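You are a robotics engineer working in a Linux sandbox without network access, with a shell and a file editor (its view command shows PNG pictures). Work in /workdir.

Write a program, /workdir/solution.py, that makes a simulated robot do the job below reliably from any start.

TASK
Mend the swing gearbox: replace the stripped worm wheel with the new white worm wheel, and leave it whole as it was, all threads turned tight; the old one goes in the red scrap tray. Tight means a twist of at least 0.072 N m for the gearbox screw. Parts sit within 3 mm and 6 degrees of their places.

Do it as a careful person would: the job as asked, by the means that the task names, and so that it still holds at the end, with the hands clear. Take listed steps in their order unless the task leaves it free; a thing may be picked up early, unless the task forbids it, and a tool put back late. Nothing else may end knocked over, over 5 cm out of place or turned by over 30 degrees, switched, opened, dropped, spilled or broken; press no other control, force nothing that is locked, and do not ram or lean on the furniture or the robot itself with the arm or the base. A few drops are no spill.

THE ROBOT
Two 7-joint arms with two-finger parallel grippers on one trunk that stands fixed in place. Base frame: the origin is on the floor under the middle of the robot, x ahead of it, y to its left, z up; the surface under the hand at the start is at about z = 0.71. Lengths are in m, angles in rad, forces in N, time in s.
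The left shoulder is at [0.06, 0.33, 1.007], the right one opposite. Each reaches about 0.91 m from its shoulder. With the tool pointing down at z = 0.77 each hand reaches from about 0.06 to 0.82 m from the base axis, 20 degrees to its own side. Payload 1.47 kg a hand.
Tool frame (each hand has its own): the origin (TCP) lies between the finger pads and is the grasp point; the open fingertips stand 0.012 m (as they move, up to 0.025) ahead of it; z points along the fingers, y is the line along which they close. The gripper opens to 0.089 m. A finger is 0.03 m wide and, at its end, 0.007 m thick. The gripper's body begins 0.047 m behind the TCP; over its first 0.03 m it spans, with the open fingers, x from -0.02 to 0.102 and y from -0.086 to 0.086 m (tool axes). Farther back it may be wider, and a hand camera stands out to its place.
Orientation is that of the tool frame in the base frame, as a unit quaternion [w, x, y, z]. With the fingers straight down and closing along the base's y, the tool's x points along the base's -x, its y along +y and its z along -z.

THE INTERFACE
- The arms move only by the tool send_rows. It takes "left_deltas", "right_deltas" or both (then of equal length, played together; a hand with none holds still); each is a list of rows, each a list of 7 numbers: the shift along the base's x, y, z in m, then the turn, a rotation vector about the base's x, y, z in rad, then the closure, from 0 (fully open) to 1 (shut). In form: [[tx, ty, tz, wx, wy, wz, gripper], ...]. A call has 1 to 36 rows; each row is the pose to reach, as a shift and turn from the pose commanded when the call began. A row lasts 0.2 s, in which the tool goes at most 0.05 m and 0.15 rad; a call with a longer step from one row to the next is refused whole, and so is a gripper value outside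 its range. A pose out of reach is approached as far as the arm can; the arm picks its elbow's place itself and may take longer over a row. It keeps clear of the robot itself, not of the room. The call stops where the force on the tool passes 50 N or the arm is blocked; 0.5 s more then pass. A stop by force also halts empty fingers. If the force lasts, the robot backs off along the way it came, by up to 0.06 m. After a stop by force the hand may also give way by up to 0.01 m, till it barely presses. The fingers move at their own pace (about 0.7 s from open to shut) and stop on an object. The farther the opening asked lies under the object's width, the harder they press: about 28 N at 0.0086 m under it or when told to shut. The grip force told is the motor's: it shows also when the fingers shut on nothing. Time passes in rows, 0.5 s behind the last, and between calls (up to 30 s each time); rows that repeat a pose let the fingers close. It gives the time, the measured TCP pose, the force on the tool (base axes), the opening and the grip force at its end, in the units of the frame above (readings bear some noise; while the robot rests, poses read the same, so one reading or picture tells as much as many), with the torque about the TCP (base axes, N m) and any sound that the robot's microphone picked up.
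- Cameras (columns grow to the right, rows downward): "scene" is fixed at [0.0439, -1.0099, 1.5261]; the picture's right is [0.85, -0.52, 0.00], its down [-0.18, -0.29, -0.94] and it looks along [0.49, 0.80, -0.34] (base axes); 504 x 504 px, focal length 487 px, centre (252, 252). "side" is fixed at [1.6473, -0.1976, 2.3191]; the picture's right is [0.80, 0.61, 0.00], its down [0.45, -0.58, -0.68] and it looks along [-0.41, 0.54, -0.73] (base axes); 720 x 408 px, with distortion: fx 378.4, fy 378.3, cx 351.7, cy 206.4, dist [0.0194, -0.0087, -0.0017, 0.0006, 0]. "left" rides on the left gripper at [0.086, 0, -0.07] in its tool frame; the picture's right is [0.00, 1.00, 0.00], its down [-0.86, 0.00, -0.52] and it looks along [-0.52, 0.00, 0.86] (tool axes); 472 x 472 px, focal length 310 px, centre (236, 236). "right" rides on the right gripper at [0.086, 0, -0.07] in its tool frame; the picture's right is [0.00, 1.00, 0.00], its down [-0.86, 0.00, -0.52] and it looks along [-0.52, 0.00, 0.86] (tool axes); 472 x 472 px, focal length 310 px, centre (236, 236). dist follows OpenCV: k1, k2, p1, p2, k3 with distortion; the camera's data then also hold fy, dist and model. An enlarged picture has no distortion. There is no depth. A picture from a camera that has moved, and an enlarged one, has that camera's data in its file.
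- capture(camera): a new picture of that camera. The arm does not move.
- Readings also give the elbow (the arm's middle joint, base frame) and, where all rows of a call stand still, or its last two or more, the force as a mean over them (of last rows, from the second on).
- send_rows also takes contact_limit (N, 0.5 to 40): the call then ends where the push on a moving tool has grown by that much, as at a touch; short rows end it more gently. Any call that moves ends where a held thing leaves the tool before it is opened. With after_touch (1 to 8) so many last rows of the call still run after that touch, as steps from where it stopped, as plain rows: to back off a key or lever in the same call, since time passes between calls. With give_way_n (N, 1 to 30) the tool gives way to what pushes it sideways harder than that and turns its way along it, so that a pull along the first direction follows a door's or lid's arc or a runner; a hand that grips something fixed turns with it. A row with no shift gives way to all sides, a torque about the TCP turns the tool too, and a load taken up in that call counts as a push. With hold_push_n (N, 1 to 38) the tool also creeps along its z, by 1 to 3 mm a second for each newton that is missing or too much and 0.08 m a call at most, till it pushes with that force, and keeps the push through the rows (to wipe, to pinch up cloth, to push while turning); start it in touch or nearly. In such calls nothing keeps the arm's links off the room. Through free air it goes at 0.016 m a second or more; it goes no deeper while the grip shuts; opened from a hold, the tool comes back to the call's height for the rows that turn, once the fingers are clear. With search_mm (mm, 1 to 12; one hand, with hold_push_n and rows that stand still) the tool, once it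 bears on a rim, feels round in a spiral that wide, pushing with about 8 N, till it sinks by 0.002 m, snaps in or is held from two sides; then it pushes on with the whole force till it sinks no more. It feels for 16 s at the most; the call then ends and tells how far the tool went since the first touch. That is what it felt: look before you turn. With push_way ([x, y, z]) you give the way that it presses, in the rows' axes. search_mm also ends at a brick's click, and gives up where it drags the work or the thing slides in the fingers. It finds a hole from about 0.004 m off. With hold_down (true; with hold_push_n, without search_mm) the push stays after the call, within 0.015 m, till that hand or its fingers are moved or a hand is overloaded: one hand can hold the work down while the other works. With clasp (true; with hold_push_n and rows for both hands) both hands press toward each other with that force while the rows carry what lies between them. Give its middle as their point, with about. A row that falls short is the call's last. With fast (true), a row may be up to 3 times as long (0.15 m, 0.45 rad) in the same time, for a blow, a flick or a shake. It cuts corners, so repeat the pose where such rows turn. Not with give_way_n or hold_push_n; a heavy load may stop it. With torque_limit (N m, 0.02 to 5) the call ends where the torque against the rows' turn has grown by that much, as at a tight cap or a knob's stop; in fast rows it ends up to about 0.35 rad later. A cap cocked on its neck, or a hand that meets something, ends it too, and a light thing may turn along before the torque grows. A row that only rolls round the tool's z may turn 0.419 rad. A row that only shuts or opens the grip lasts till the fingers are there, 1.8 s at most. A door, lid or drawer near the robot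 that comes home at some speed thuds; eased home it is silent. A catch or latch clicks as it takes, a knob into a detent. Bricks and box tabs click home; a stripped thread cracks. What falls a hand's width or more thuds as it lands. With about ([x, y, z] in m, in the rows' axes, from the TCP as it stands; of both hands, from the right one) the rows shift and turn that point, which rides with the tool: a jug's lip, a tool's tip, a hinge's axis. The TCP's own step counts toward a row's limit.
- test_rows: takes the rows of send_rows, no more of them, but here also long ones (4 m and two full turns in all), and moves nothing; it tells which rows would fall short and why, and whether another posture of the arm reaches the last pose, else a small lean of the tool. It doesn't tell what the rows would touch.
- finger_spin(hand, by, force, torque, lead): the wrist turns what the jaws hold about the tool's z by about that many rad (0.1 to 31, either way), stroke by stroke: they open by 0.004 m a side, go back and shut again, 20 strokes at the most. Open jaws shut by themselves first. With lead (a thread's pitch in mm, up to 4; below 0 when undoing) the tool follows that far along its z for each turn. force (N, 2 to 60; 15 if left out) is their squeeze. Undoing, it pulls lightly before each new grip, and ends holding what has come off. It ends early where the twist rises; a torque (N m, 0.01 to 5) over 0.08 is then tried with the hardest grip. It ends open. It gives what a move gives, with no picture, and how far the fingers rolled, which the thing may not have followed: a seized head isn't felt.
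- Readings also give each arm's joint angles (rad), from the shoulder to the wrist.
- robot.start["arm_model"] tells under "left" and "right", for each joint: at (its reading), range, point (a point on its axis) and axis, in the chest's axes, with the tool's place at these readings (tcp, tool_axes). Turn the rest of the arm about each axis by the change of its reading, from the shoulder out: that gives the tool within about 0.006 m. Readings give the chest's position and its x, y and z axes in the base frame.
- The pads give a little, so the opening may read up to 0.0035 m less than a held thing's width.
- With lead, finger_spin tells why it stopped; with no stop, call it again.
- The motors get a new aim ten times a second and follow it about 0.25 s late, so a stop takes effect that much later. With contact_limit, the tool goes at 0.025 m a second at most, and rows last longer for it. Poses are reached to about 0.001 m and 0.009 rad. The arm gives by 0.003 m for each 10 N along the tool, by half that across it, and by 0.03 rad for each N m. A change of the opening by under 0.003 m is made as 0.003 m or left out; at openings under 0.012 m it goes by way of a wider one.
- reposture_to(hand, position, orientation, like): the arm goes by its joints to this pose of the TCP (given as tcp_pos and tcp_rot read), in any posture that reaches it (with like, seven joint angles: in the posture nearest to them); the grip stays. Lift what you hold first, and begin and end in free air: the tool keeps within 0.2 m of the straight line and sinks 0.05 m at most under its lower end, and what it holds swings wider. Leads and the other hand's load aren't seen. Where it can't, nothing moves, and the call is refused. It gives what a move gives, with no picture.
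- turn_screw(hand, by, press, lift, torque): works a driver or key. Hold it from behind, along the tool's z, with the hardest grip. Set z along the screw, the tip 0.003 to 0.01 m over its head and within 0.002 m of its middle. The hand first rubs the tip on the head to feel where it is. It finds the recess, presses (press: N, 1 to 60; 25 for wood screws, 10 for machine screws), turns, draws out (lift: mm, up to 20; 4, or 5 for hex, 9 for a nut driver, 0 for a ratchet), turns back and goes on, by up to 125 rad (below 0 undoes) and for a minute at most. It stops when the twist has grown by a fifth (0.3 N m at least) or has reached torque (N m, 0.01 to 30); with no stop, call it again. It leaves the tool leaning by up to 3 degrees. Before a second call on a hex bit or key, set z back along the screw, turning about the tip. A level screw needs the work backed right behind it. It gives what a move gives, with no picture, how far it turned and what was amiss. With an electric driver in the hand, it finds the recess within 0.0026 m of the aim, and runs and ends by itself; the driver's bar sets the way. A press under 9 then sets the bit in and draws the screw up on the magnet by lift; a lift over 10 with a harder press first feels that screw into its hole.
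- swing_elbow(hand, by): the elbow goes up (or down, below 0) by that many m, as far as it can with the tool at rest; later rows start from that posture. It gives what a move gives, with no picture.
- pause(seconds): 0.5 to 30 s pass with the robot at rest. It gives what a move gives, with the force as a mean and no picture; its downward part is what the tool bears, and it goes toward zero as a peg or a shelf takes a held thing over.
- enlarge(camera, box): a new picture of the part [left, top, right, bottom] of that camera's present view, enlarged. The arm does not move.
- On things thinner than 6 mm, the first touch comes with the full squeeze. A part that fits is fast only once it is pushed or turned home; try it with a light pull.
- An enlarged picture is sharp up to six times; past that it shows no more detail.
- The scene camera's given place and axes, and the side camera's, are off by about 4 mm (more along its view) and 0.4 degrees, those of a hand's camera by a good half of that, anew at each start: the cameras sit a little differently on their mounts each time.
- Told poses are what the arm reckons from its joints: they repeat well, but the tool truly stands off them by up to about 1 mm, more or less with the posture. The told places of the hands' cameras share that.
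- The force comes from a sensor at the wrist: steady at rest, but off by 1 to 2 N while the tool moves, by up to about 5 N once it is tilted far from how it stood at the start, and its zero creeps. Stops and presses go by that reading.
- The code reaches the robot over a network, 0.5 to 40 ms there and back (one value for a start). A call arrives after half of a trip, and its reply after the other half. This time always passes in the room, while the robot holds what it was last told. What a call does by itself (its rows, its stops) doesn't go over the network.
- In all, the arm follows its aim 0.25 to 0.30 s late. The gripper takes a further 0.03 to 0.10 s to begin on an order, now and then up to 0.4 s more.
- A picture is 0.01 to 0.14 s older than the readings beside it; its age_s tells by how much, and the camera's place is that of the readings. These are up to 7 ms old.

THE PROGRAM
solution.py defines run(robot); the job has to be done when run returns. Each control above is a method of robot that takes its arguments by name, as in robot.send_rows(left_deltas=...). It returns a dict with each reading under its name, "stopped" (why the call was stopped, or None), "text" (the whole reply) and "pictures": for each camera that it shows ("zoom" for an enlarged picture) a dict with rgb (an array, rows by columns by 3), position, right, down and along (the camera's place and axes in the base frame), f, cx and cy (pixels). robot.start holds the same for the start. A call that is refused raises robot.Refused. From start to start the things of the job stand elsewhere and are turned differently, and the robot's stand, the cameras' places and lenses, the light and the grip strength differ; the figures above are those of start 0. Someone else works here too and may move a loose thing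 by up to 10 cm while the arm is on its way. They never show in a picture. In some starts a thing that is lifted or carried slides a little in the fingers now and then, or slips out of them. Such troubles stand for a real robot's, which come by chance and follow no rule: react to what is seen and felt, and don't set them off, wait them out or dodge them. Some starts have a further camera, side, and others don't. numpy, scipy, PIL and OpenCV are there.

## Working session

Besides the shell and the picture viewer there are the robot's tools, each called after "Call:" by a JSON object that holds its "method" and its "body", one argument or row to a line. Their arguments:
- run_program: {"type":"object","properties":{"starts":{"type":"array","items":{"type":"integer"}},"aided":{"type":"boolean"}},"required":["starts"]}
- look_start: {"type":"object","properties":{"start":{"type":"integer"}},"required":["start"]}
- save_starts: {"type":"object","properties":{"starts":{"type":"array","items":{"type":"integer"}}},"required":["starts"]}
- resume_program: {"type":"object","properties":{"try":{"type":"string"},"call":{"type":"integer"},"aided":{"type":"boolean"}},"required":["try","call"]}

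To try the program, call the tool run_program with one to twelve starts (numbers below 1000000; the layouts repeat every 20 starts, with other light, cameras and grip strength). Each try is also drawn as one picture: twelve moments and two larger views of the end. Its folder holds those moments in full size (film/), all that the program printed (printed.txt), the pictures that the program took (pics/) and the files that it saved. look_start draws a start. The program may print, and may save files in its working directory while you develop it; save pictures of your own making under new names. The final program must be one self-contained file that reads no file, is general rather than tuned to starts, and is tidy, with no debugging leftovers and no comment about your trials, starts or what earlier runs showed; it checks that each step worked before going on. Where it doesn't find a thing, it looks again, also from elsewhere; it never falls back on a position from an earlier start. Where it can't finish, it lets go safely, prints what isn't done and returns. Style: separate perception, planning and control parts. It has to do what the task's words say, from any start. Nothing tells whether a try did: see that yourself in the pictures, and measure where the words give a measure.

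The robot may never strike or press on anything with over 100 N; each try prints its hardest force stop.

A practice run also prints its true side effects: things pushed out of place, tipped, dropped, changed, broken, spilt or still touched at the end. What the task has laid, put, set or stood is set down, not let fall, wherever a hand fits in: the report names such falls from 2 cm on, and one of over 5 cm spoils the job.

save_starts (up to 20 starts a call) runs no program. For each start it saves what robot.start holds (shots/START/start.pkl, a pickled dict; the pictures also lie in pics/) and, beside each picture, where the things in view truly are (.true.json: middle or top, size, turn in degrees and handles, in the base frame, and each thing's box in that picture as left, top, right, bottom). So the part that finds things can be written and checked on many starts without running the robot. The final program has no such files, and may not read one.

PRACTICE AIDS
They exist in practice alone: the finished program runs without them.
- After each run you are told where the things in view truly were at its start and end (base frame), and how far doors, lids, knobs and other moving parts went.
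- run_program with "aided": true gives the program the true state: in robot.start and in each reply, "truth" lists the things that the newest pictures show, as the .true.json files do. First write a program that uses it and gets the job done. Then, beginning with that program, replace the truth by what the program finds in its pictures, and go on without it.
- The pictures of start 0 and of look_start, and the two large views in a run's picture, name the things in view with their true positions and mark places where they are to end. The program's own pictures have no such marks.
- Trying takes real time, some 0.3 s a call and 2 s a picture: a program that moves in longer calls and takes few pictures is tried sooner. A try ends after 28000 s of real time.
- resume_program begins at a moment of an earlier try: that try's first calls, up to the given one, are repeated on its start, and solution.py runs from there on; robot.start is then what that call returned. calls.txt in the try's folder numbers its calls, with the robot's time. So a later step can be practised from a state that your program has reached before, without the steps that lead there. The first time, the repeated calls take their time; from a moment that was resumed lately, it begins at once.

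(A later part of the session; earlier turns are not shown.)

```bash
cd /workdir; cat tools/lg.py tools/ev.py tools/pl.py tools/grid.py tools/rect.py; python tools/pl.py runs/017_start1 2>&1 | head -c 5000; ls runs/017_start1 | grep -v '^p[0-9]'
```

```text
import sys,re
# lg.py run first last : compact log view
run=sys.argv[1]; a=int(sys.argv[2]); b=int(sys.argv[3]); w=int(sys.argv[4]) if len(sys.argv)>4 else 170
n=0
for l in open(f'/workdir/runs/{run}/log.txt'):
    l=l.rstrip()
    m=re.match(r'(\d+) ',l)
    if m: n=int(m.group(1))
    if a<=n<=b and not re.match(r'\d+ (enlarge|capture)',l):
        l=l.replace('send_ ','').replace('contact_limit','cl').replace('out of reach, approached as far as the arm can','OOR'); l=re.sub(r'stops so far: \d+( \| )?','',l); l=re.sub(r'head pan[^|]*','',l)
        print(l[:w])
import sys,re
# ev.py run : notes and unusual events only
w=int(sys.argv[2]) if len(sys.argv)>2 else 170
n=0;t=0
for l in open(f'/workdir/runs/{sys.argv[1]}/log.txt'):
    l=l.rstrip(); m=re.match(r'(\d+) (\d+)?',l)
    if m: n=int(m.group(1)); t=m.group(2) or t
    l=l.replace('send_ ','').replace('contact_limit','cl').replace('out of reach, approached as far as the arm can','OOR'); l=re.sub(r'stops so far: \d+( \| )?','',l)
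    if l.startswith('##'):
        if not re.search('nest|cutters|leaflet|wire|cloth|rotor',l): print(n,t,l[2:w])
    elif re.search(r'OOR|heard|leant|left the tool|blocked|turn_|passed|search',l): print(l[:w+60])
import sys,glob,pickle
for f in sorted(glob.glob(f'/workdir/runs/{sys.argv[1]}/p???.pkl')):
    print(f[-7:-4],pickle.load(open(f,'rb'))['label'],end='; ')
import cv2,numpy as np,sys
# grid.py out cols size files...
out=sys.argv[1]; cols=int(sys.argv[2]); sz=int(sys.argv[3]); fs=sys.argv[4:]
ims=[]
for f in fs:
    im=cv2.imread(f)
    if im is None: print('missing',f); continue
    k=sz/max(im.shape[:2]); im=cv2.resize(im,None,fx=k,fy=k,interpolation=cv2.INTER_CUBIC if k>1 else cv2.INTER_AREA)
    c=np.zeros((sz,sz,3),np.uint8); c[:im.shape[0],:im.shape[1]]=im[:sz,:sz]
    lab='/'.join([p for p in f.split('/') if p not in('runs','pics')])[-34:]
    cv2.putText(c,lab,(3,14),0,0.45,(0,255,255),1); ims.append(c)
while len(ims)%cols: ims.append(np.zeros((sz,sz,3),np.uint8))
cv2.imwrite(out,np.vstack([np.hstack(ims[i:i+cols]) for i in range(0,len(ims),cols)]))
import pickle,sys,numpy as np,cv2
def rect(pic,z,x0,x1,y0,y1,res):
    # top view: columns = +y, rows = +x
    xs=np.arange(x0,x1,res); ys=np.arange(y0,y1,res)
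    X,Y=np.meshgrid(xs,ys,indexing='ij')
    q=np.stack([X,Y,np.full_like(X,z)],-1)-pic['position']; d=q@pic['along']
    u=pic['cx']+pic['f']*(q@pic['right'])/d-0.5; v=pic['cy']+pic['f']*(q@pic['down'])/d-0.5
    return cv2.remap(np.ascontiguousarray(pic['rgb'][:,:,::-1]),u.astype('f4'),v.astype('f4'),cv2.INTER_CUBIC)
def gridlines(im,x0,x1,y0,y1,res,g=0.01):
    for x in np.arange(np.ceil(x0/g)*g,x1,g):
        r=int(round((x-x0)/res)); im[min(r,im.shape[0]-1),::4]=(0,255,0); cv2.putText(im,f'{x:.3f}',(0,r),0,0.35,(0,255,255),1)
    for k,y in enumerate(np.arange(np.ceil(y0/g)*g,y1,g)):
        c=int(round((y-y0)/res)); im[::4,min(c,im.shape[1]-1)]=(0,255,0); cv2.putText(im,f'{y:.2f}',(c-14,10+10*(k%2)),0,0.35,(0,255,255),1)
    return im
if __name__=='__main__':
    pic=pickle.load(open(sys.argv[1],'rb')); a=list(map(float,sys.argv[3:]))
    cv2.imwrite(sys.argv[2],gridlines(rect(pic,*a),*a[1:]))
calls.txt
film
film.png
log.txt
pics
printed.txt
solution.py
```

View /workdir/start0/pics/000_right.png

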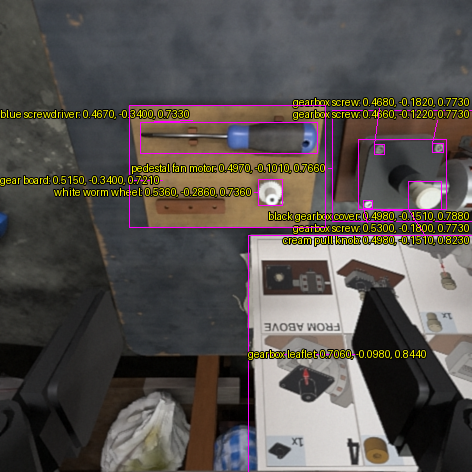

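View /workdir/start0/pics/000_scene.png

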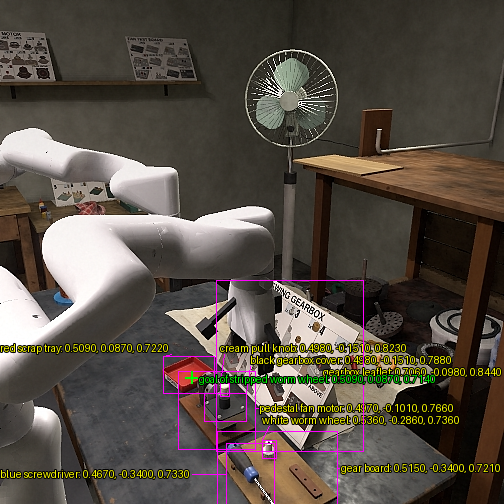

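```bash
cd /workdir; python tools/pl.py 017_start1; echo; python tools/pl.py 017_start18; echo; python tools/ev.py 017_start1 130 | head -120
```

```text
003 survey board; 005 calibrate; 007 calibrate; 009 calibrate; 011 calibrate; 013 cream pull knob; 018 gripped cream pull knob; 024 holding; 035 lifted cream pull knob; 037 carried cream pull knob; 042 seated; 044 screw; 074 screw; 104 screw; 132 free; 134 black gearbox cover; 141 gripped black gearbox cover; 144 lifted black gearbox cover; 146 carried black gearbox cover; 151 brass clutch collar; 158 gripped brass clutch collar; 161 lifted brass clutch collar; 163 carried brass clutch collar; 168 stripped worm wheel; 175 gripped stripped worm wheel; 178 lifted stripped worm wheel; 180 carried stripped worm wheel; 185 empty; 188 tray; 190 stripped worm wheel; 197 gripped stripped worm wheel; 199 lifted stripped worm wheel; 201 carried stripped worm wheel; 205 tray; 208 white worm wheel; 215 gripped white worm wheel; 217 lifted white worm wheel; 222 carried white worm wheel; 224 seated white worm wheel; 227 fitted white worm wheel; 229 brass clutch collar; 236 gripped brass clutch collar; 238 lifted brass clutch collar; 243 carried brass clutch collar; 246 seated brass clutch collar; 249 fitted brass clutch collar; 251 black gearbox cover; 258 gripped black gearbox cover; 260 lifted black gearbox cover; 265 carried black gearbox cover; 268 seated black gearbox cover; 271 fitted black gearbox cover; 273 loose; 275 screw; 303 screw; 331 screw; 359 run down; 363 driver; 365 driver; 370 driver lifted; 374 driver offered; 382 driver held; 383 tip; 386 tip and head; 391 tip over head; 409 tip and head; 414 tip over head; 432 tip and head; 437 tip over head; 457 driver held; 469 driver over cradle; 473 driver; 476 tight; 478 cream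 pull knob; 
003 survey board; 005 calibrate; 007 calibrate; 009 calibrate; 011 calibrate; 013 cream pull knob; 020 gripped cream pull knob; 026 holding; 035 lifted cream pull knob; 037 carried cream pull knob; 042 seated; 044 screw; 074 screw; 104 screw; 134 free; 136 black gearbox cover; 143 gripped black gearbox cover; 146 lifted black gearbox cover; 148 carried black gearbox cover; 153 brass clutch collar; 160 gripped brass clutch collar; 163 lifted brass clutch collar; 165 carried brass clutch collar; 170 stripped worm wheel; 177 gripped stripped worm wheel; 180 lifted stripped worm wheel; 182 carried stripped worm wheel; 187 empty; 190 tray; 192 stripped worm wheel; 199 gripped stripped worm wheel; 201 lifted stripped worm wheel; 203 carried stripped worm wheel; 207 tray; 210 white worm wheel; 217 gripped white worm wheel; 219 lifted white worm wheel; 224 carried white worm wheel; 227 seated white worm wheel; 230 fitted white worm wheel; 232 brass clutch collar; 239 gripped brass clutch collar; 241 lifted brass clutch collar; 246 carried brass clutch collar; 248 seated brass clutch collar; 251 fitted brass clutch collar; 253 black gearbox cover; 260 gripped black gearbox cover; 262 lifted black gearbox cover; 267 carried black gearbox cover; 270 seated black gearbox cover; 273 fitted black gearbox cover; 275 loose; 277 screw; 305 screw; 333 screw; 359 run down; 363 driver; 365 driver; 370 driver lifted; 374 driver offered; 382 driver held; 383 tip; 386 tip and head; 391 tip over head; 409 tip and head; 414 tip over head; 432 tip and head; 437 tip over head; 456 driver held; 468 driver over cradle; 472 driver; 475 tight; 477 cream pull knob; 484 gripped cream pull knob; 486 lifted cream pull knob; 491 carried cream pull knob; 494 seated cream pull knob; 497 fitted cream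 pull knob; 503 end; 
0 0  spots [array([0.52, 0.01]), array([ 0.53, -0.1 ]), array([0.53, 0.12]), array([ 0.45, -0.08])]
3 6    truth pedestal fan motor [0.665, 0.045, 0.766] -90.0 0
3 6    truth white worm wheel [0.717, -0.14, 0.736] 73.0 0
3 6    truth black gearbox cover [0.665, -0.005, 0.788] -90.0 0
3 6    truth cream pull knob [0.665, -0.005, 0.823] -90.0 0
3 6    truth blue screwdriver [0.612, -0.187, 0.733] -88.0 0
3 6    truth gear board [0.66, -0.186, 0.721] -88.0 0
3 6    truth red scrap tray [0.676, 0.24, 0.722] -76.0 0
11 14  take cream pull knob
18 20    inhand gripped cream pull knob [ 0.1 -0.1 18.1] 0 -90.0
29 33 r 0.665 -0.0052 0.8513 F -1.3 0.4 0.9 Tz -0.01 o 0.0216 J7 0.784 n=1 heard: pop
32 39  lift cream pull knob
35 42    truth cream pull knob [0.665, -0.005, 0.856] -90.0 1
35 42    inhand lifted cream pull knob [ 0.6  0.3 18.1] 1 -90.0
35 42  set down cream pull knob
37 45    truth cream pull knob [0.531, 0.121, 0.744] -90.0 1
37 45    inhand carried cream pull knob [ 0.6 -0.7 17.8] 1 -90.0
42 53    truth cream pull knob [0.531, 0.12, 0.723] -91.0 0
42 53    screws [([0.634, 0.025, 0.773], 0), ([0.634, -0.035, 0.773], 0), ([0.696, -0.035, 0.773], 0)]
42 53  spin [0.634 0.025] 1
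49 62    touch -0.0008
72 123  spin [ 0.634 -0.035] 1
79 132    touch -0.0007
102 193  spin [ 0.696 -0.035] 1
104 197    truth emery paper [1.118, -0.01, 0.712] None None
107 200    touch -0.0008
132 264    truth brass clutch collar [0.665, -0.005, 0.795] -90.0 0
132 264    screws [([0.634, 0.024, 0.778], 0), ([0.634, -0.035, 0.778], 0), ([0.696, -0.035, 0.778], 0)]
132 264  take black gearbox cover
141 271    inhand gripped black gearbox cover [-0.9  0.7 24.1] 0 -91.0
141 271  lift black gearbox cover
144 274    truth black gearbox cover [0.666, -0.005, 0.859] -91.0 0
144 274    inhand lifted black gearbox cover [-0.8  0.2 22.9] 0 -91.0
144 274  set down black gearbox cover
146 276    truth black gearbox cover [0.52, 0.011, 0.745] -91.0 0
146 276    inhand carried black gearbox cover [-0.6  0.9 23.8] 0 -91.0
149 280  take brass clutch collar
151 283    truth black gearbox cover [0.52, 0.011, 0.725] -91.0 0
151 283    truth stripped worm wheel [0.665, -0.005, 0.772] -90.0 0
158 288    inhand gripped brass clutch collar [ 0.5  0.5 21. ] 1 -89.0
158 288  lift brass clutch collar
161 291    truth brass clutch collar [0.664, -0.005, 0.849] -89.0 1
161 291    inhand lifted brass clutch collar [ 0.  -0.1 20.7] 1 -89.0
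161 291  set down brass clutch collar
163 293    truth brass clutch collar [0.53, -0.1, 0.735] -89.0 1
163 293    inhand carried brass clutch collar [-0.2  0.6 21.6] 1 -89.0
166 298  take stripped worm wheel
175 308    inhand gripped stripped worm wheel [ 0.1  0.2 27.9] 0 -90.0
175 308  lift stripped worm wheel
178 311    truth stripped worm wheel [0.665, -0.005, 0.861] -90.0 0
178 311    inhand lifted stripped worm wheel [-0.3  0.6 27.9] 0 -90.0
178 311  set down stripped worm wheel
180 314    truth brass clutch collar [0.53, -0.1, 0.715] -89.0 0
180 314    truth stripped worm wheel [0.449, -0.08, 0.748] -90.0 0
180 314    inhand carried stripped worm wheel [ 0.3  0.5 27.8] 0 -90.0
188 327    truth stripped worm wheel [0.451, -0.08, 0.728] -90.0 0
188 327  take stripped worm wheel
197 338    inhand gripped stripped worm wheel [-0.3  0.3 27.4] 0 -90.0
199 339    truth stripped worm wheel [0.451, -0.079, 0.748] -90.0 0
199 339    inhand lifted stripped worm wheel [ 0.2  0.1 26.8] 0 -90.0
199 339  set down stripped worm wheel
201 343    truth stripped worm wheel [0.677, 0.241, 0.752] -90.0 0
201 343    inhand carried stripped worm wheel [ 0.4  0.4 27.8] 0 -90.0
205 347    truth stripped worm wheel [0.676, 0.241, 0.732] -90.0 0
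206 350  take white worm wheel
215 360    inhand gripped white worm wheel [ 0.1 -0.  27.3] 0 73.0
215 360  fit white worm wheel
217 361    truth white worm wheel [0.717, -0.14, 0.756] 73.0 0
217 361    inhand lifted white worm wheel [-0.2 -0.3 26.8] 0 73.0
222 366    truth white worm wheel [0.666, -0.006, 0.846] 73.0 0
222 366    inhand carried white worm wheel [-0.4 -0.4 27. ] 0 73.0
223 370    short by -0.0006
224 370    truth white worm wheel [0.665, -0.005, 0.772] 73.0 0
224 370    inhand seated white worm wheel [ 0.3  0.3 27.2] 0 73.0
227 372     [0.754, 0.79]
227 372  take brass clutch collar
236 381    inhand gripped brass clutch collar [-0.6  0.5 20.9] 0 -90.0
236 381  fit brass clutch collar
238 382    truth brass clutch collar [0.531, -0.099, 0.735] -90.0 0
238 382    inhand lifted brass clutch collar [-0.2  0.8 20.9] 0 -90.0
243 387    truth brass clutch collar [0.666, -0.005, 0.833] -90.0 0
243 387    inhand carried brass clutch collar [-0.3  0.6 20.7] 0 -90.0
244 388    short by 0.0297
245 396 r 0.6632 -0.0067 0.8154 F 0.2 0.0 0.3 Tz -0.01 o 0.0184 J7 -1.642 n=11 hold_push_n=10 search_mm=3 the right tool went since the first touch: [-0.0017, -0.0017, -0.0002] | stopped in 
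245 396    short by -0.0006
246 396    truth brass clutch collar [0.664, -0.006, 0.795] -91.0 0
246 396    inhand seated brass clutch collar [-0.   0.6 20.4] 0 -91.0
249 399     [0.79, 0.8]
249 399  take black gearbox cover
258 407    inhand gripped black gearbox cover [-1.1  0.5 22.9] 0 -91.0
258 407  fit black gearbox cover
260 408    truth black gearbox cover [0.521, 0.011, 0.745] -91.0 0
260 408    inhand lifted black gearbox cover [-0.8  0.9 23.6] 0 -91.0
265 413    truth black gearbox cover [0.666, -0.006, 0.843] -91.0 0
265 413    inhand carried black gearbox cover [-0.7  0.4 23. ] 0 -91.0
266 415    short by 0.0268
267 424 r 0.6631 -0.0053 0.8124 F -0.9 -1.7 1.5 Tz -0.03 o 0.0266 J7 -1.651 n=11 hold_push_n=10 search_mm=3 the right tool went since the first touch: [-0.0023, -0.0001, -0.026] | stopped in
267 424    short by 0.0006
268 424    truth black gearbox cover [0.664, -0.005, 0.79] -90.0 1
268 424    inhand seated black gearbox cover [-0.3  0.4 22.4] 1 -90.0
271 427     [0.773, 0.806]
273 428    screws [([0.633, 0.024, 0.778], 0), ([0.633, -0.036, 0.778], 0), ([0.695, -0.036, 0.778], 0)]
273 428  spin [0.633 0.024] -1
280 435    touch 0.0
299 491 r 0.634 0.0235 0.8038 F -0.4 -1.4 1.0 Tz 0.0 o 0.0 J7 -0.271 n=14 stopped in row 8 (right hand): the held thing left the tool; the commanded pose is now the measured one
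301 493  spin [ 0.633 -0.036] -1
308 500    touch -0.0007
329 560  spin [ 0.695 -0.036] -1
336 569    touch -0.0006
359 632    screws [([0.633, 0.024, 0.773], 0), ([0.633, -0.036, 0.773], 0), ([0.695, -0.037, 0.773], 0)]
359 632  fetch driver
370 649    truth blue screwdriver [0.612, -0.188, 0.773] -89.0 0
374 655    truth blue screwdriver [0.401, -0.084, 0.987] -98.0 87
384 673  tighten [0.633 0.024]
386 678    truth blue screwdriver [0.637, 0.026, 0.908] 50.0 87
391 681    truth blue screwdriver [0.636, 0.026, 0.888] 51.0 87
392 744 turn_ r 0.6307 0.0137 0.9561 F 0.0 -0.7 -1.4 Tz -0.01 o 0.0335 J7 2.412 by=20 press=10 lift=4 torque=0.12 turned: 3.351 | stopped: the bit has found no recess
404 758 r 0.6297 0.0128 0.9519 F 0.3 -1.2 12.2 Tz -0.01 o 0.0335 J7 3.067 n=3 right hand OOR: row 1 (row 1: joint 7 at its end (1 is at the shoulder); short by 0.001 m and 0.105 rad)
405 759 r 0.6293 0.0127 0.9519 F 0.9 -1.2 13.4 Tz -0.01 o 0.0335 J7 3.065 n=3 right hand OOR: row 1 (row 1: joint 7 at its end (1 is at the shoulder); short by 0.001 m and 0.105 rad)
407 761  tighten [ 0.633 -0.036]Exception ignored on flushing sys.stdout:
BrokenPipeError: [Errno 32] Broken pipe
```

```bash
cd /workdir; R=runs/017_start1; python tools/grid.py tmp/g1.png 4 380 $R/p003.png $R/p005.png $R/p007.png $R/p009.png $R/p011.png $R/p013.png $R/p018.png $R/p042.png $R/p044.png $R/p132.png $R/p141.png $R/p151.png $R/p158.png $R/p168.png $R/p175.png $R/p185.png;  python tools/grid.py tmp/g2.png 4 380 $R/p188.png $R/p190.png $R/p205.png $R/p208.png $R/p215.png $R/p222.png $R/p229.png $R/p243.png $R/p251.png $R/p265.png $R/p273.png $R/p363.png $R/p374.png $R/p382.png $R/p386.png $R/p391.png
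```

```text
(no output)
```

View /workdir/tmp/g1.png

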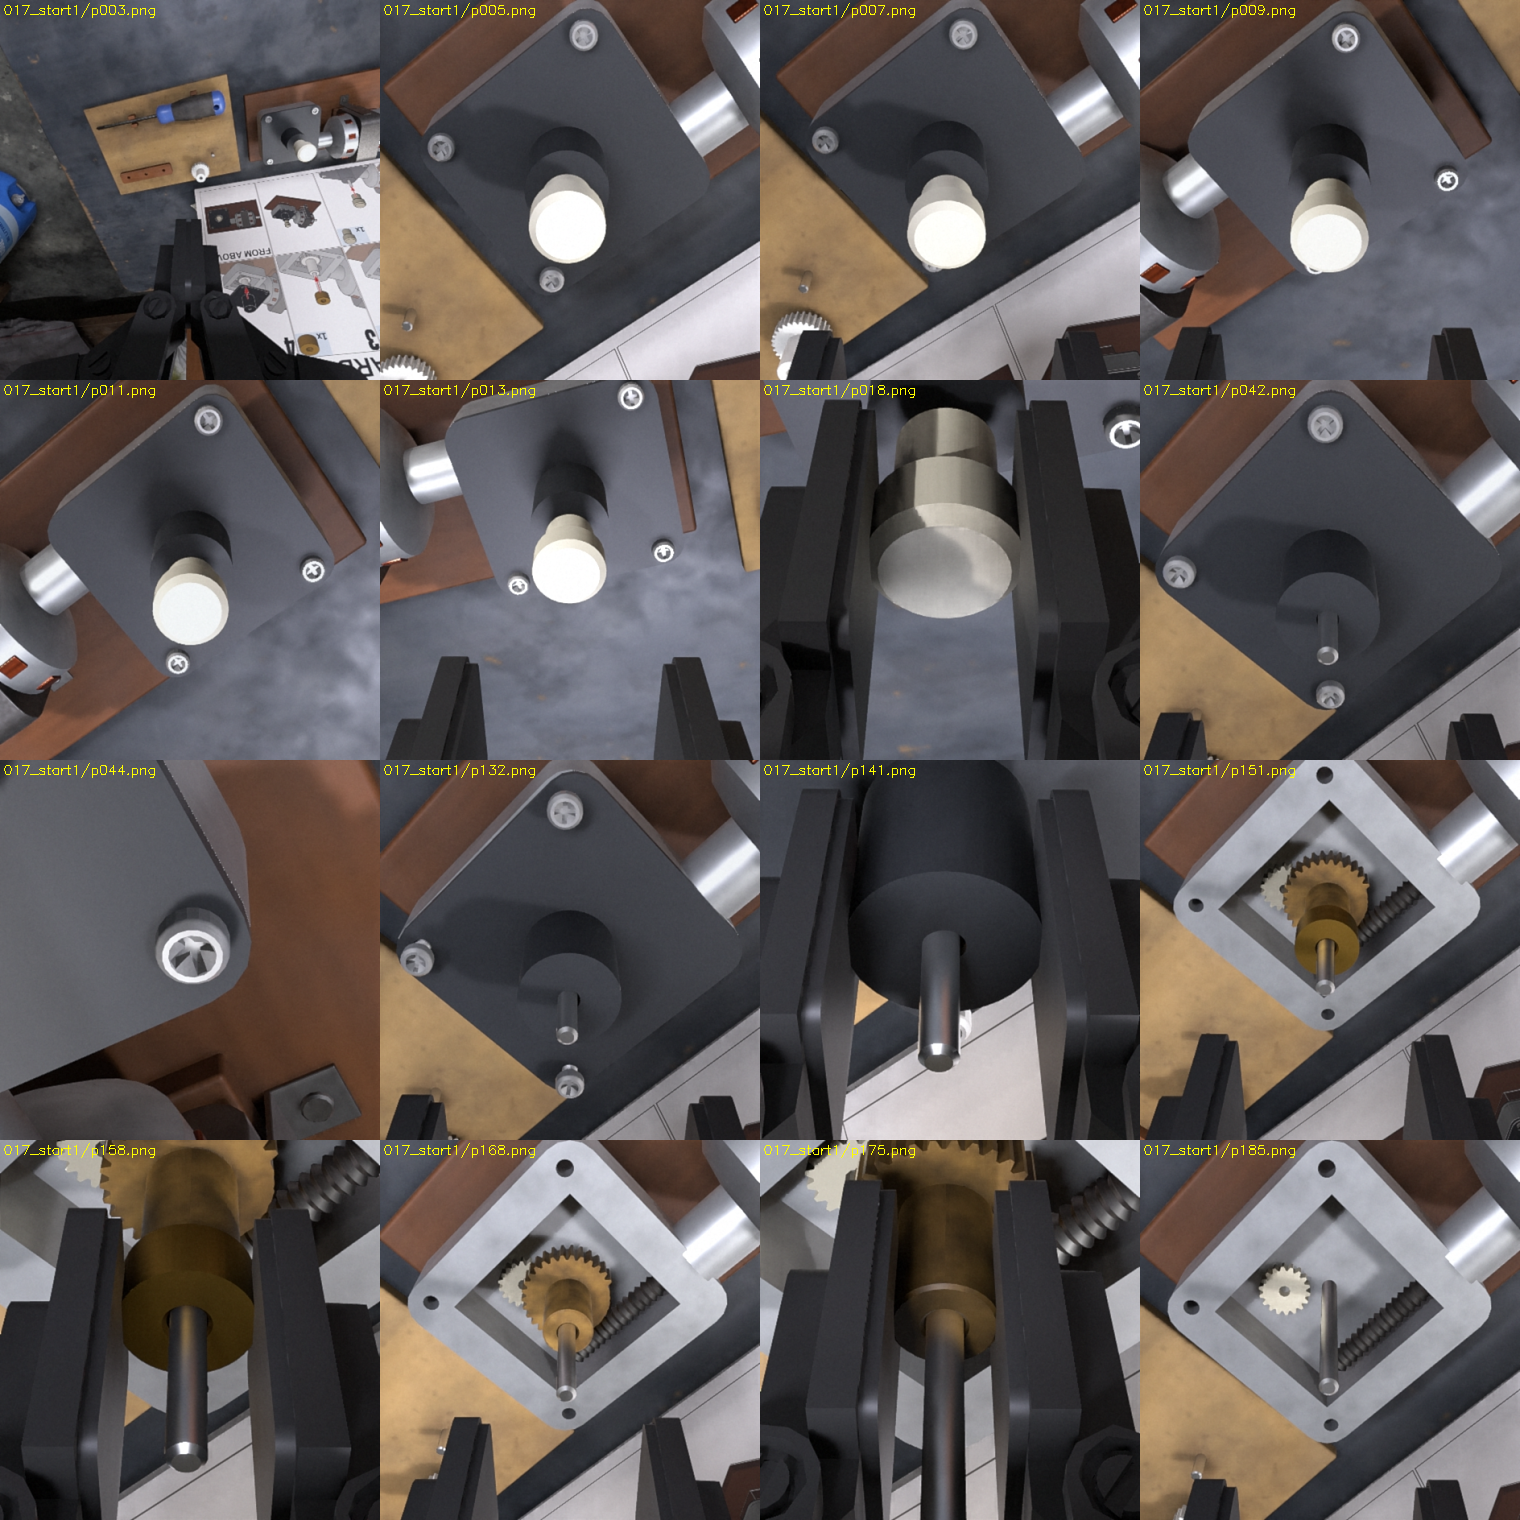

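View /workdir/tmp/g2.png

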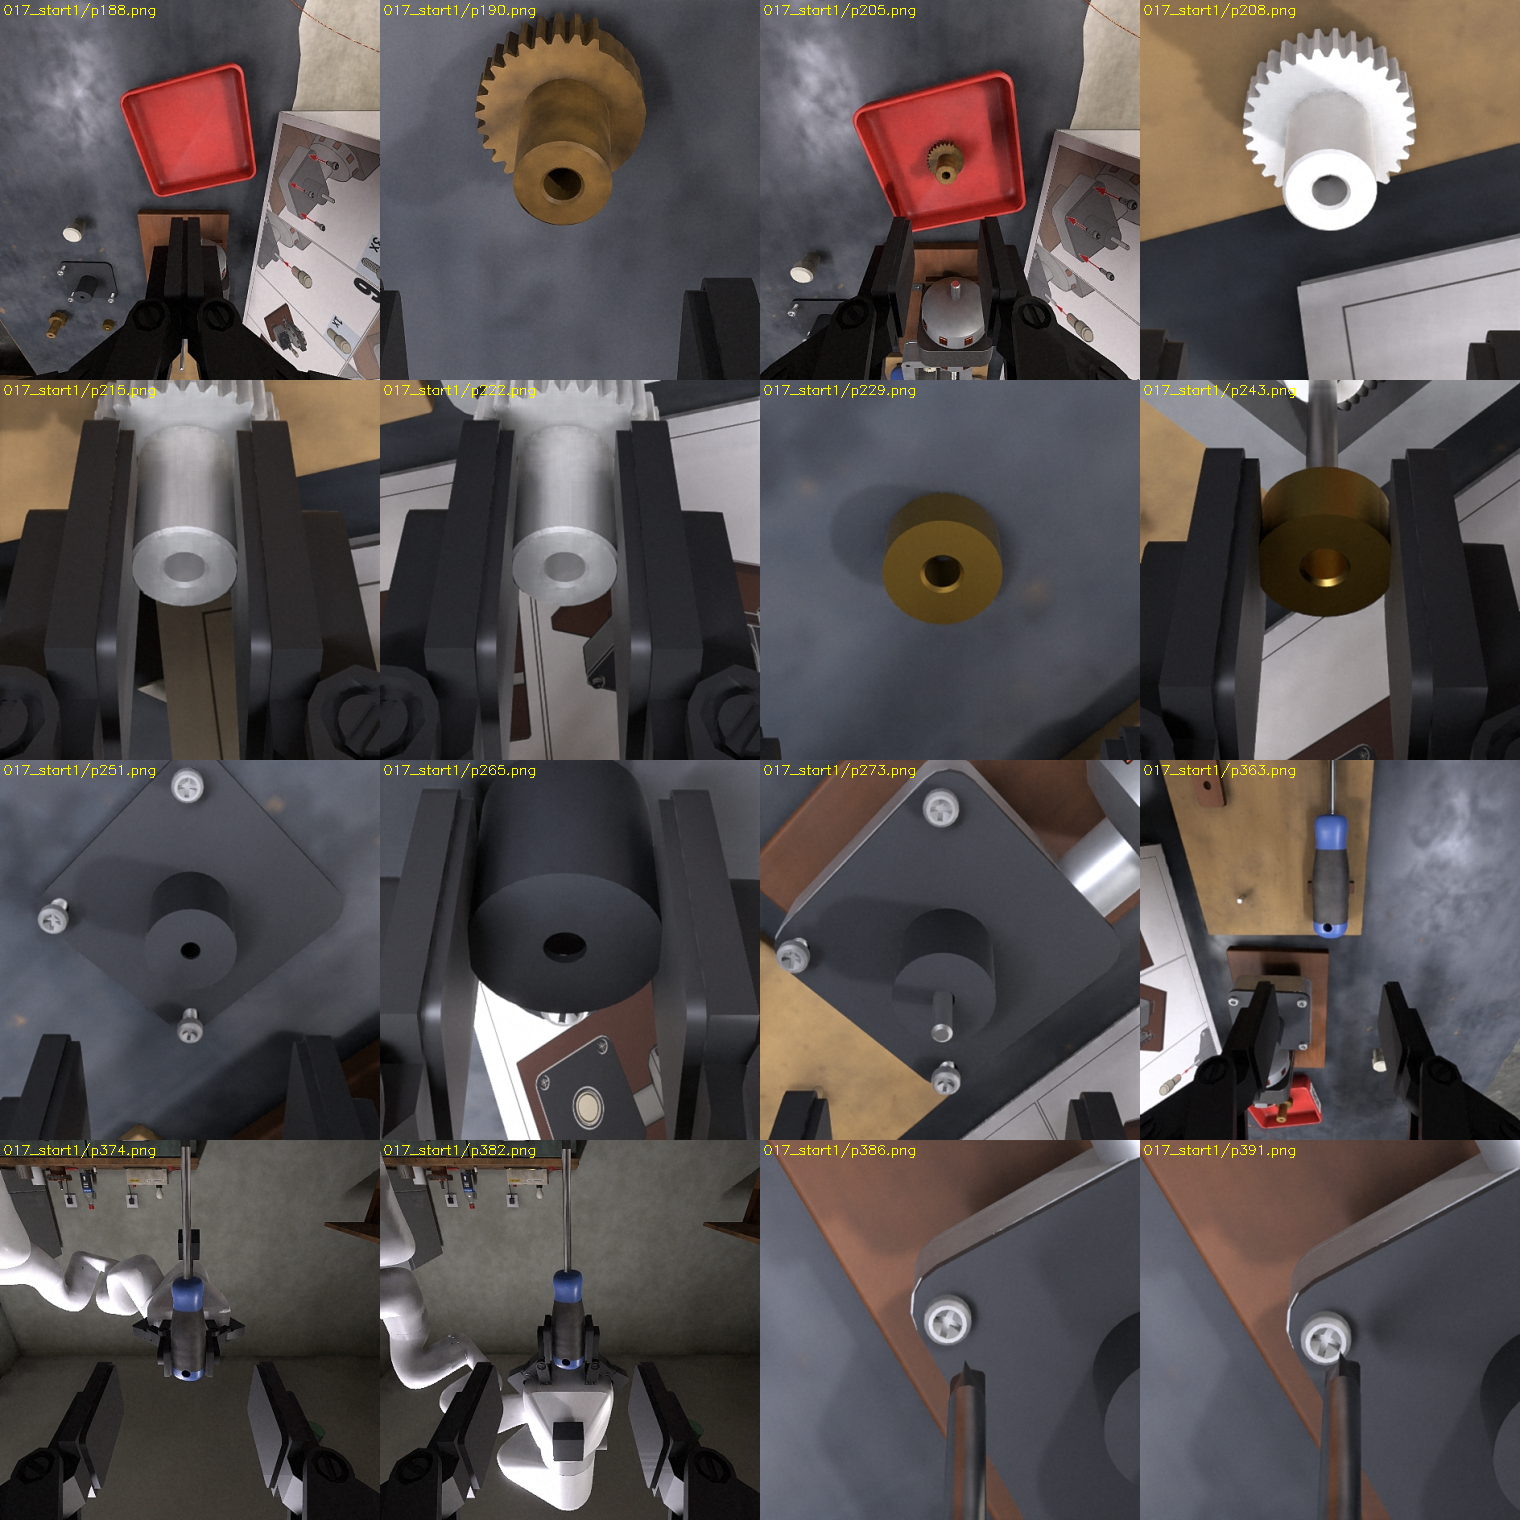

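```bash
cd /workdir; for r in runs/00* runs/01[0-5]*; do echo "== $r $(wc -l < $r/calls.txt) calls"; grep -h -o -E 'finger_spin.{0,110}' $r/calls.txt | head -4; done; ls runs/008_start0 runs/010_start0 | head -40
```

```text
== runs/002_start0 16 calls
== runs/003_start0 45 calls
== runs/004_start0 46 calls
finger_spin
finger_spin
== runs/005_start0 77 calls
finger_spin
finger_spin
finger_spin
finger_spin
== runs/006_start0 74 calls
== runs/007_start0 97 calls
== runs/008_start0 142 calls
== runs/009_start0 179 calls
== runs/010_start0 293 calls
== runs/011_start0 31 calls
== runs/012_start0 42 calls
== runs/013_start0 30 calls
== runs/013_start1 30 calls
== runs/013_start2 30 calls
== runs/013_start3 30 calls
== runs/014_start0 43 calls
== runs/015_start0 83 calls
runs/008_start0:
c0.pkl
c0.png
c1.pkl
c1.png
c2.pkl
c2.png
c3.pkl
c3.png
c4.pkl
c4.png
c5.pkl
c5.png
calls.txt
film
film.png
pics
printed.txt
solution.py

runs/010_start0:
calls.txt
colb.pkl
colb.png
covb.pkl
covb.png
cv.pkl
cv.png
cv2.pkl
cv2.png
film
film.png
pics
printed.txt
sc.pkl
sc.png
solution.py
```

```bash
cd /workdir; python tools/lg.py 017_start1 273 332 150
```

```text
##   screws [([0.633, 0.024, 0.778], 0), ([0.633, -0.036, 0.778], 0), ([0.695, -0.036, 0.778], 0)]
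## spin [0.633 0.024] -1
274 430 r 0.6329 0.0242 0.8599 F -0.1 -0.5 -0.2 Tz -0.01 o 0.0155 J7 -2.361 n=6
276 431 r 0.6335 0.0241 0.8133 F -0.1 -0.8 0.0 Tz -0.01 o 0.0155 J7 -2.344 n=2
277 432 r 0.6327 0.0243 0.814 F 0.0 -0.9 -0.2 Tz -0.01 o 0.0155 J7 -2.342 n=1
278 433 r 0.6331 0.0231 0.8127 F 0.0 -0.9 -0.3 Tz -0.01 o 0.0155 J7 -2.346 n=1
279 434 r 0.633 0.0245 0.8137 F 0.0 -0.8 -0.3 Tz -0.01 o 0.0155 J7 -2.353 n=1
280 435 r 0.6338 0.0243 0.8015 F -0.2 -0.7 0.6 Tz -0.02 o 0.0155 J7 -2.349 n=1 cl=3 stopped in row 1 (right hand): touch
##   touch 0.0
281 436 r 0.6327 0.0243 0.8017 F 0.2 -0.8 0.1 Tz -0.01 o 0.0155 J7 -2.347 n=1
282 437 r 0.6326 0.0245 0.8027 F 0.2 -0.8 -0.3 Tz -0.01 o 0.0155 J7 -2.347 n=1
283 437 r 0.6327 0.0233 0.8018 F 0.0 -0.6 0.1 Tz -0.01 o 0.0155 J7 -2.347 n=1
284 438 r 0.6335 0.0242 0.8019 F -0.3 -0.9 0.1 Tz -0.02 o 0.0155 J7 -2.349 n=1
285 442 r 0.6331 0.0254 0.8009 F 0.8 1.5 -0.3 Tz -0.01 o 0.0086 J7 2.466 n=14
286 445 r 0.6335 0.0247 0.8035 F 0.2 -1.0 -0.1 Tz -0.01 o 0.0155 J7 -2.349 n=14
287 449 r 0.6332 0.0251 0.8016 F -1.4 0.9 -0.1 Tz -0.02 o 0.0086 J7 2.457 n=14
288 452 r 0.6335 0.0245 0.803 F -0.1 -0.8 0.2 Tz -0.01 o 0.0158 J7 -2.36 n=14
289 456 r 0.6332 0.0253 0.8013 F -0.6 2.1 -0.3 Tz 0.0 o 0.0086 J7 2.457 n=14
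290 460 r 0.634 0.0228 0.8024 F 0.0 -1.1 -0.5 Tz -0.02 o 0.0158 J7 -2.353 n=14
291 463 r 0.6328 0.0247 0.8013 F -3.6 -1.7 -0.1 Tz 0.0 o 0.0086 J7 2.473 n=14
292 467 r 0.6329 0.0246 0.8022 F -0.4 -0.7 -0.2 Tz -0.01 o 0.0158 J7 -2.346 n=14
293 470 r 0.6327 0.0249 0.8019 F -1.0 1.2 -0.5 Tz -0.02 o 0.0086 J7 2.468 n=14
294 474 r 0.6335 0.0241 0.8021 F -0.4 -0.8 -0.3 Tz -0.01 o 0.0155 J7 -2.354 n=14
295 478 r 0.6329 0.0247 0.8013 F -1.5 1.0 -0.2 Tz 0.0 o 0.0086 J7 2.459 n=14
296 481 r 0.6331 0.0238 0.8031 F -0.5 -0.9 -0.5 Tz -0.01 o 0.0158 J7 -2.353 n=14
297 485 r 0.6329 0.0245 0.8017 F -3.5 -1.8 -0.2 Tz -0.02 o 0.0086 J7 2.471 n=14
298 488 r 0.6341 0.0243 0.8027 F -0.2 -0.7 0.0 Tz -0.01 o 0.0155 J7 -2.346 n=14
299 491 r 0.634 0.0235 0.8038 F -0.4 -1.4 1.0 Tz 0.0 o 0.0 J7 -0.271 n=14 stopped in row 8 (right hand): the held thing left the tool; the commanded p
300 492 r 0.6341 0.0236 0.8038 F -0.3 -0.6 -0.4 Tz 0.0 o 0.0158 J7 -0.271 n=3
301 493 r 0.6335 0.0239 0.8705 F -0.1 -0.5 0.2 Tz 0.0 o 0.0158 J7 -0.279 n=2
## spin [ 0.633 -0.036] -1
302 496 r 0.6333 -0.0358 0.8599 F -0.2 -0.9 -0.2 Tz 0.0 o 0.0158 J7 -2.365 n=9
304 497 r 0.6334 -0.0361 0.814 F 0.0 -0.6 0.1 Tz -0.01 o 0.0158 J7 -2.344 n=2
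305 497 r 0.6331 -0.0351 0.8135 F -0.4 -0.5 -0.4 Tz 0.0 o 0.0158 J7 -2.344 n=1
306 498 r 0.6333 -0.0362 0.8135 F -0.2 -0.5 -0.4 Tz -0.01 o 0.0158 J7 -2.344 n=1
307 499 r 0.6321 -0.0362 0.8126 F -0.1 -0.6 -0.3 Tz 0.0 o 0.0158 J7 -2.342 n=1
308 500 r 0.6327 -0.0359 0.8008 F -0.3 -0.9 0.2 Tz 0.0 o 0.0158 J7 -2.339 n=1 cl=3 stopped in row 1 (right hand): touch
##   touch -0.0007
309 501 r 0.6327 -0.0358 0.8008 F -0.2 -0.8 0.2 Tz -0.01 o 0.0158 J7 -2.339 n=1
310 502 r 0.6325 -0.0366 0.8016 F -0.3 -0.6 -0.4 Tz -0.01 o 0.0158 J7 -2.34 n=1
311 503 r 0.6335 -0.0357 0.8019 F -0.3 -0.6 -0.4 Tz 0.0 o 0.0158 J7 -2.34 n=1
312 503 r 0.6336 -0.0357 0.8008 F -0.3 -0.6 -0.1 Tz 0.0 o 0.0158 J7 -2.34 n=1
313 507 r 0.6328 -0.0352 0.8006 F 0.0 1.6 -0.5 Tz 0.02 o 0.0086 J7 2.412 n=14
314 511 r 0.6333 -0.0362 0.802 F 0.0 -0.6 0.0 Tz 0.0 o 0.0158 J7 -2.337 n=14
315 514 r 0.6329 -0.0352 0.8006 F -0.3 1.4 -0.1 Tz 0.0 o 0.0086 J7 2.414 n=14
316 518 r 0.633 -0.0362 0.8012 F -0.2 -0.5 -0.5 Tz -0.01 o 0.0155 J7 -2.33 n=14
317 522 r 0.6327 -0.0356 0.8004 F -0.4 1.7 -0.3 Tz 0.0 o 0.0086 J7 2.403 n=14
318 525 r 0.6329 -0.036 0.8015 F 0.0 -0.6 -0.3 Tz 0.0 o 0.0158 J7 -2.34 n=14
319 529 r 0.6329 -0.0356 0.8007 F -1.5 1.4 -0.3 Tz -0.02 o 0.0086 J7 2.409 n=14
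320 532 r 0.6327 -0.0357 0.8019 F -0.1 -0.9 -0.4 Tz -0.01 o 0.0158 J7 -2.339 n=14
321 536 r 0.6326 -0.0357 0.801 F -1.0 1.5 -0.4 Tz -0.01 o 0.0086 J7 2.41 n=14
322 539 r 0.633 -0.0363 0.8014 F -0.2 -0.6 -0.3 Tz 0.0 o 0.0155 J7 -2.342 n=14
323 543 r 0.6329 -0.0353 0.8008 F -0.5 1.5 -0.4 Tz 0.0 o 0.0086 J7 2.409 n=14
324 546 r 0.633 -0.0363 0.8012 F -0.5 -0.8 -0.4 Tz -0.01 o 0.0158 J7 -2.337 n=14
325 550 r 0.6327 -0.0356 0.8006 F -3.2 0.3 -0.3 Tz -0.01 o 0.0086 J7 2.412 n=14
326 554 r 0.6332 -0.0361 0.8016 F -0.1 -1.1 -0.6 Tz 0.0 o 0.0155 J7 -2.337 n=14
327 557 r 0.6329 -0.0355 0.8009 F -1.8 0.4 -0.3 Tz 0.04 o 0.0086 J7 2.416 n=14
328 559 r 0.6332 -0.0362 0.8009 F -0.2 -0.8 -0.4 Tz -0.01 o 0.0155 J7 2.416 n=3
329 560 r 0.6335 -0.0366 0.8703 F 0.1 -0.7 -0.3 Tz -0.01 o 0.0155 J7 2.436 n=2
## spin [ 0.695 -0.036] -1
330 564 r 0.6945 -0.0363 0.8601 F -0.2 -0.6 -0.1 Tz 0.0 o 0.0155 J7 -2.459 n=17
332 565 r 0.6947 -0.037 0.8127 F 0.1 -1.0 -0.2 Tz 0.0 o 0.0155 J7 -2.443 n=2
```

```bash
cd /workdir; cut -c1-330 runs/004_start0/printed.txt | grep -i -E 'spin|twist|turned' | head; cut -c1-330 runs/005_start0/printed.txt | grep -i -E 'spin|twist|turned' | head; echo; cut -c1-200 runs/006_start0/printed.txt | tail -40
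```

```text
81.1 finger_spin r [ 0.4688 -0.1867  0.803 ] yaw 18.1 F [-0.1  0.1  0.1] T [-0.02 -0.02 -0.01] o 0.0147 gf 0.1 stop None fingers rolled: -6.004 | strokes: 3
114.0 finger_spin r [ 0.4674 -0.1869  0.8035] yaw 1.9 F [ 0.2 -0.1 -0.1] T [ 0.03  0.03 -0.01] o 0.0147 gf 0.1 stop None fingers rolled: -6.004 | strokes: 3
168.1 finger_spin r [ 0.4681 -0.1867  0.802 ] yaw -137.5 F [-0.2 -0.4  0.3] T [ 0.07 -0.04 -0.01] o 0.0143 gf 0.1 stop None fingers rolled: 14.992 | strokes: 6
178.3 finger_spin r [ 0.4673 -0.1876  0.8017] yaw 50.6 F [ 0.1 -0.3  0.4] T [ 0.06 -0.01 -0.02] o 0.0143 gf 0.2 stop None fingers rolled: 3.002 | strokes: 2
202.7 finger_spin r [ 0.4672 -0.1874  0.8017] yaw 58.6 F [-0.3 -0.3  0.3] T [ 0.06 -0.04 -0.01] o 0.0147 gf 0.0 stop None fingers rolled: 3.002 | strokes: 3

43.3 go r [ 0.4657 -0.1269  0.8017] yaw 0.1 F [-0.6  0.   0.2] T [ 0.01 -0.06  0.  ] o 0.0141 gf 0.1 stop None 
44.5 go r [ 0.4654 -0.1268  0.8018] yaw 0.2 F [ 0.3 -0.5  0.1] T [ 0.03  0.01 -0.01] o 0.0088 gf 28.0 stop None 
lim 0.05 0.05
45.4 go r [ 0.4654 -0.1267  0.8018] yaw -1.8 F [0.1 0.2 0.4] T [-0.04  0.02 -0.03] o 0.0088 gf 27.6 stop stopped in row 3 (right hand): the torque grew by the amount asked; the commanded pose is now t
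   T [0.467, -0.127, 0.773] -91.0 0 [0.765, 0.78]
47.0 pause r [ 0.4654 -0.1267  0.8018] yaw -1.8 F [ 0.2  0.1 -0.1] T [-0.03  0.   -0.01] o 0.0088 gf 27.8 stop None 
48.0 go r [ 0.4654 -0.1267  0.8018] yaw -1.8 F [-0.2  0.3 -0.1] T [-0.05 -0.04 -0.01] o 0.0141 gf 0.1 stop None 
48.7 go r [ 0.4653 -0.1266  0.8018] yaw -0.2 F [-0.1  0.   0.1] T [-0.01 -0.01  0.  ] o 0.0141 gf 0.1 stop None 
49.9 go r [ 0.4653 -0.1268  0.8017] yaw 0.3 F [-0.1 -0.4 -0.1] T [-0.03 -0.02 -0.01] o 0.0088 gf 27.6 stop None 
lim 0.07 0.05
52.4 go r [ 0.4652 -0.1264  0.8017] yaw -11.9 F [ 0.  -0.3  0.4] T [ 0.05  0.02 -0.03] o 0.0088 gf 28.1 stop stopped in row 5 (right hand): the torque grew by the amount asked; the commanded pose is n
   T [0.467, -0.127, 0.773] -99.0 0 [0.765, 0.78]
54.0 pause r [ 0.4652 -0.1264  0.8017] yaw -11.8 F [ 0.5 -0.3  0. ] T [ 0.05  0.05 -0.01] o 0.0088 gf 27.8 stop None 
54.9 go r [ 0.4651 -0.1264  0.8017] yaw -11.8 F [ 0.2 -0.1  0. ] T [0.02 0.02 0.  ] o 0.0141 gf 0.1 stop None 
55.7 go r [ 0.4651 -0.1267  0.8016] yaw 0.3 F [0.  0.  0.1] T [0.   0.01 0.  ] o 0.0141 gf 0.0 stop None 
56.8 go r [ 0.4652 -0.1268  0.8016] yaw 0.3 F [0.3 0.5 0.3] T [-0.06 -0.01 -0.02] o 0.0088 gf 27.4 stop None 
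lim 0.07 0.2
57.8 go r [ 0.4651 -0.1268  0.8021] yaw -5.0 F [-0.4  0.   0.7] T [ 0.02 -0.01 -0.03] o 0.0088 gf 28.3 stop stopped in row 2 (right hand): the torque grew by the amount asked; the commanded pose is no
   T [0.467, -0.127, 0.773] -94.0 0 [0.765, 0.78]
59.4 pause r [ 0.4651 -0.1268  0.8021] yaw -4.9 F [-0.2 -0.2  0.1] T [ 0.01 -0.01 -0.01] o 0.0088 gf 27.6 stop None 
60.3 go r [ 0.465  -0.1268  0.8021] yaw -4.9 F [ 0.   0.  -0.1] T [ 0.   -0.01  0.  ] o 0.0141 gf 0.1 stop None 
61.0 go r [ 0.4651 -0.1268  0.802 ] yaw 0.3 F [-0.1 -0.1  0. ] T [ 0.02 -0.01  0.  ] o 0.0141 gf 0.1 stop None 
62.2 go r [ 0.4651 -0.127   0.802 ] yaw 0.3 F [-0.1 -0.4  0.4] T [-0.01  0.03  0.  ] o 0.0088 gf 28.0 stop None 
lim 0.1 0.2
63.8 go r [ 0.4653 -0.1261  0.8019] yaw -34.0 F [-0.3  2.6  0.2] T [0.11 0.05 0.  ] o 0.0088 gf 27.6 stop None 
   T [0.467, -0.127, 0.773] -102.0 0 [0.765, 0.78]
65.3 pause r [ 0.4653 -0.1261  0.8019] yaw -34.0 F [-0.5  2.8  0.1] T [ 0.07  0.04 -0.02] o 0.0088 gf 28.0 stop None 
66.3 go r [ 0.4651 -0.1267  0.8017] yaw -34.1 F [-0.3  0.   0. ] T [ 0.   -0.04  0.  ] o 0.0136 gf 0.0 stop None 
67.2 go r [ 0.4649 -0.1261  0.8018] yaw 0.2 F [ 0.1 -0.4 -0.2] T [ 0.07  0.02 -0.01] o 0.0136 gf 0.1 stop None 
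68.4 go r [ 0.4658 -0.1269  0.8018] yaw 0.2 F [ 0.6 -1.5  0.5] T [-0.02 -0.04  0.02] o 0.0088 gf 27.6 stop None 
69.5 go r [ 0.4655 -0.1272  0.8018] yaw 11.7 F [ 0.6 -1.7  0.5] T [-0.06 -0.07  0.01] o 0.0088 gf 27.5 stop None 
   T [0.467, -0.127, 0.773] -101.0 0 [0.765, 0.78]
70.8 go r [ 0.4654 -0.1274  0.8018] yaw 23.1 F [ 2.2 -0.7  0.1] T [ 0.   -0.03 -0.04] o 0.0088 gf 27.9 stop None 
   T [0.467, -0.127, 0.773] -95.0 0 [0.765, 0.78]
72.1 go r [ 0.4653 -0.1276  0.8018] yaw 34.6 F [ 1.  -2.5  0.2] T [-0.02 -0.1   0.  ] o 0.0088 gf 28.1 stop None 
   T [0.467, -0.127, 0.773] -84.0 0 [0.765, 0.78]
73.3 go r [ 0.4653 -0.1277  0.8018] yaw 45.8 F [ 1.8 -2.1  0.1] T [-0.07 -0.02 -0.01] o 0.0088 gf 28.2 stop None 
   T [0.466, -0.127, 0.773] -74.0 0 [0.765, 0.78]
74.5 go r [ 0.4656 -0.128   0.8019] yaw 57.2 F [ 0.9 -2.5  0.1] T [-0.08  0.    0.  ] o 0.0088 gf 28.2 stop None 
   T [0.466, -0.127, 0.773] -63.0 0 [0.765, 0.78]
```

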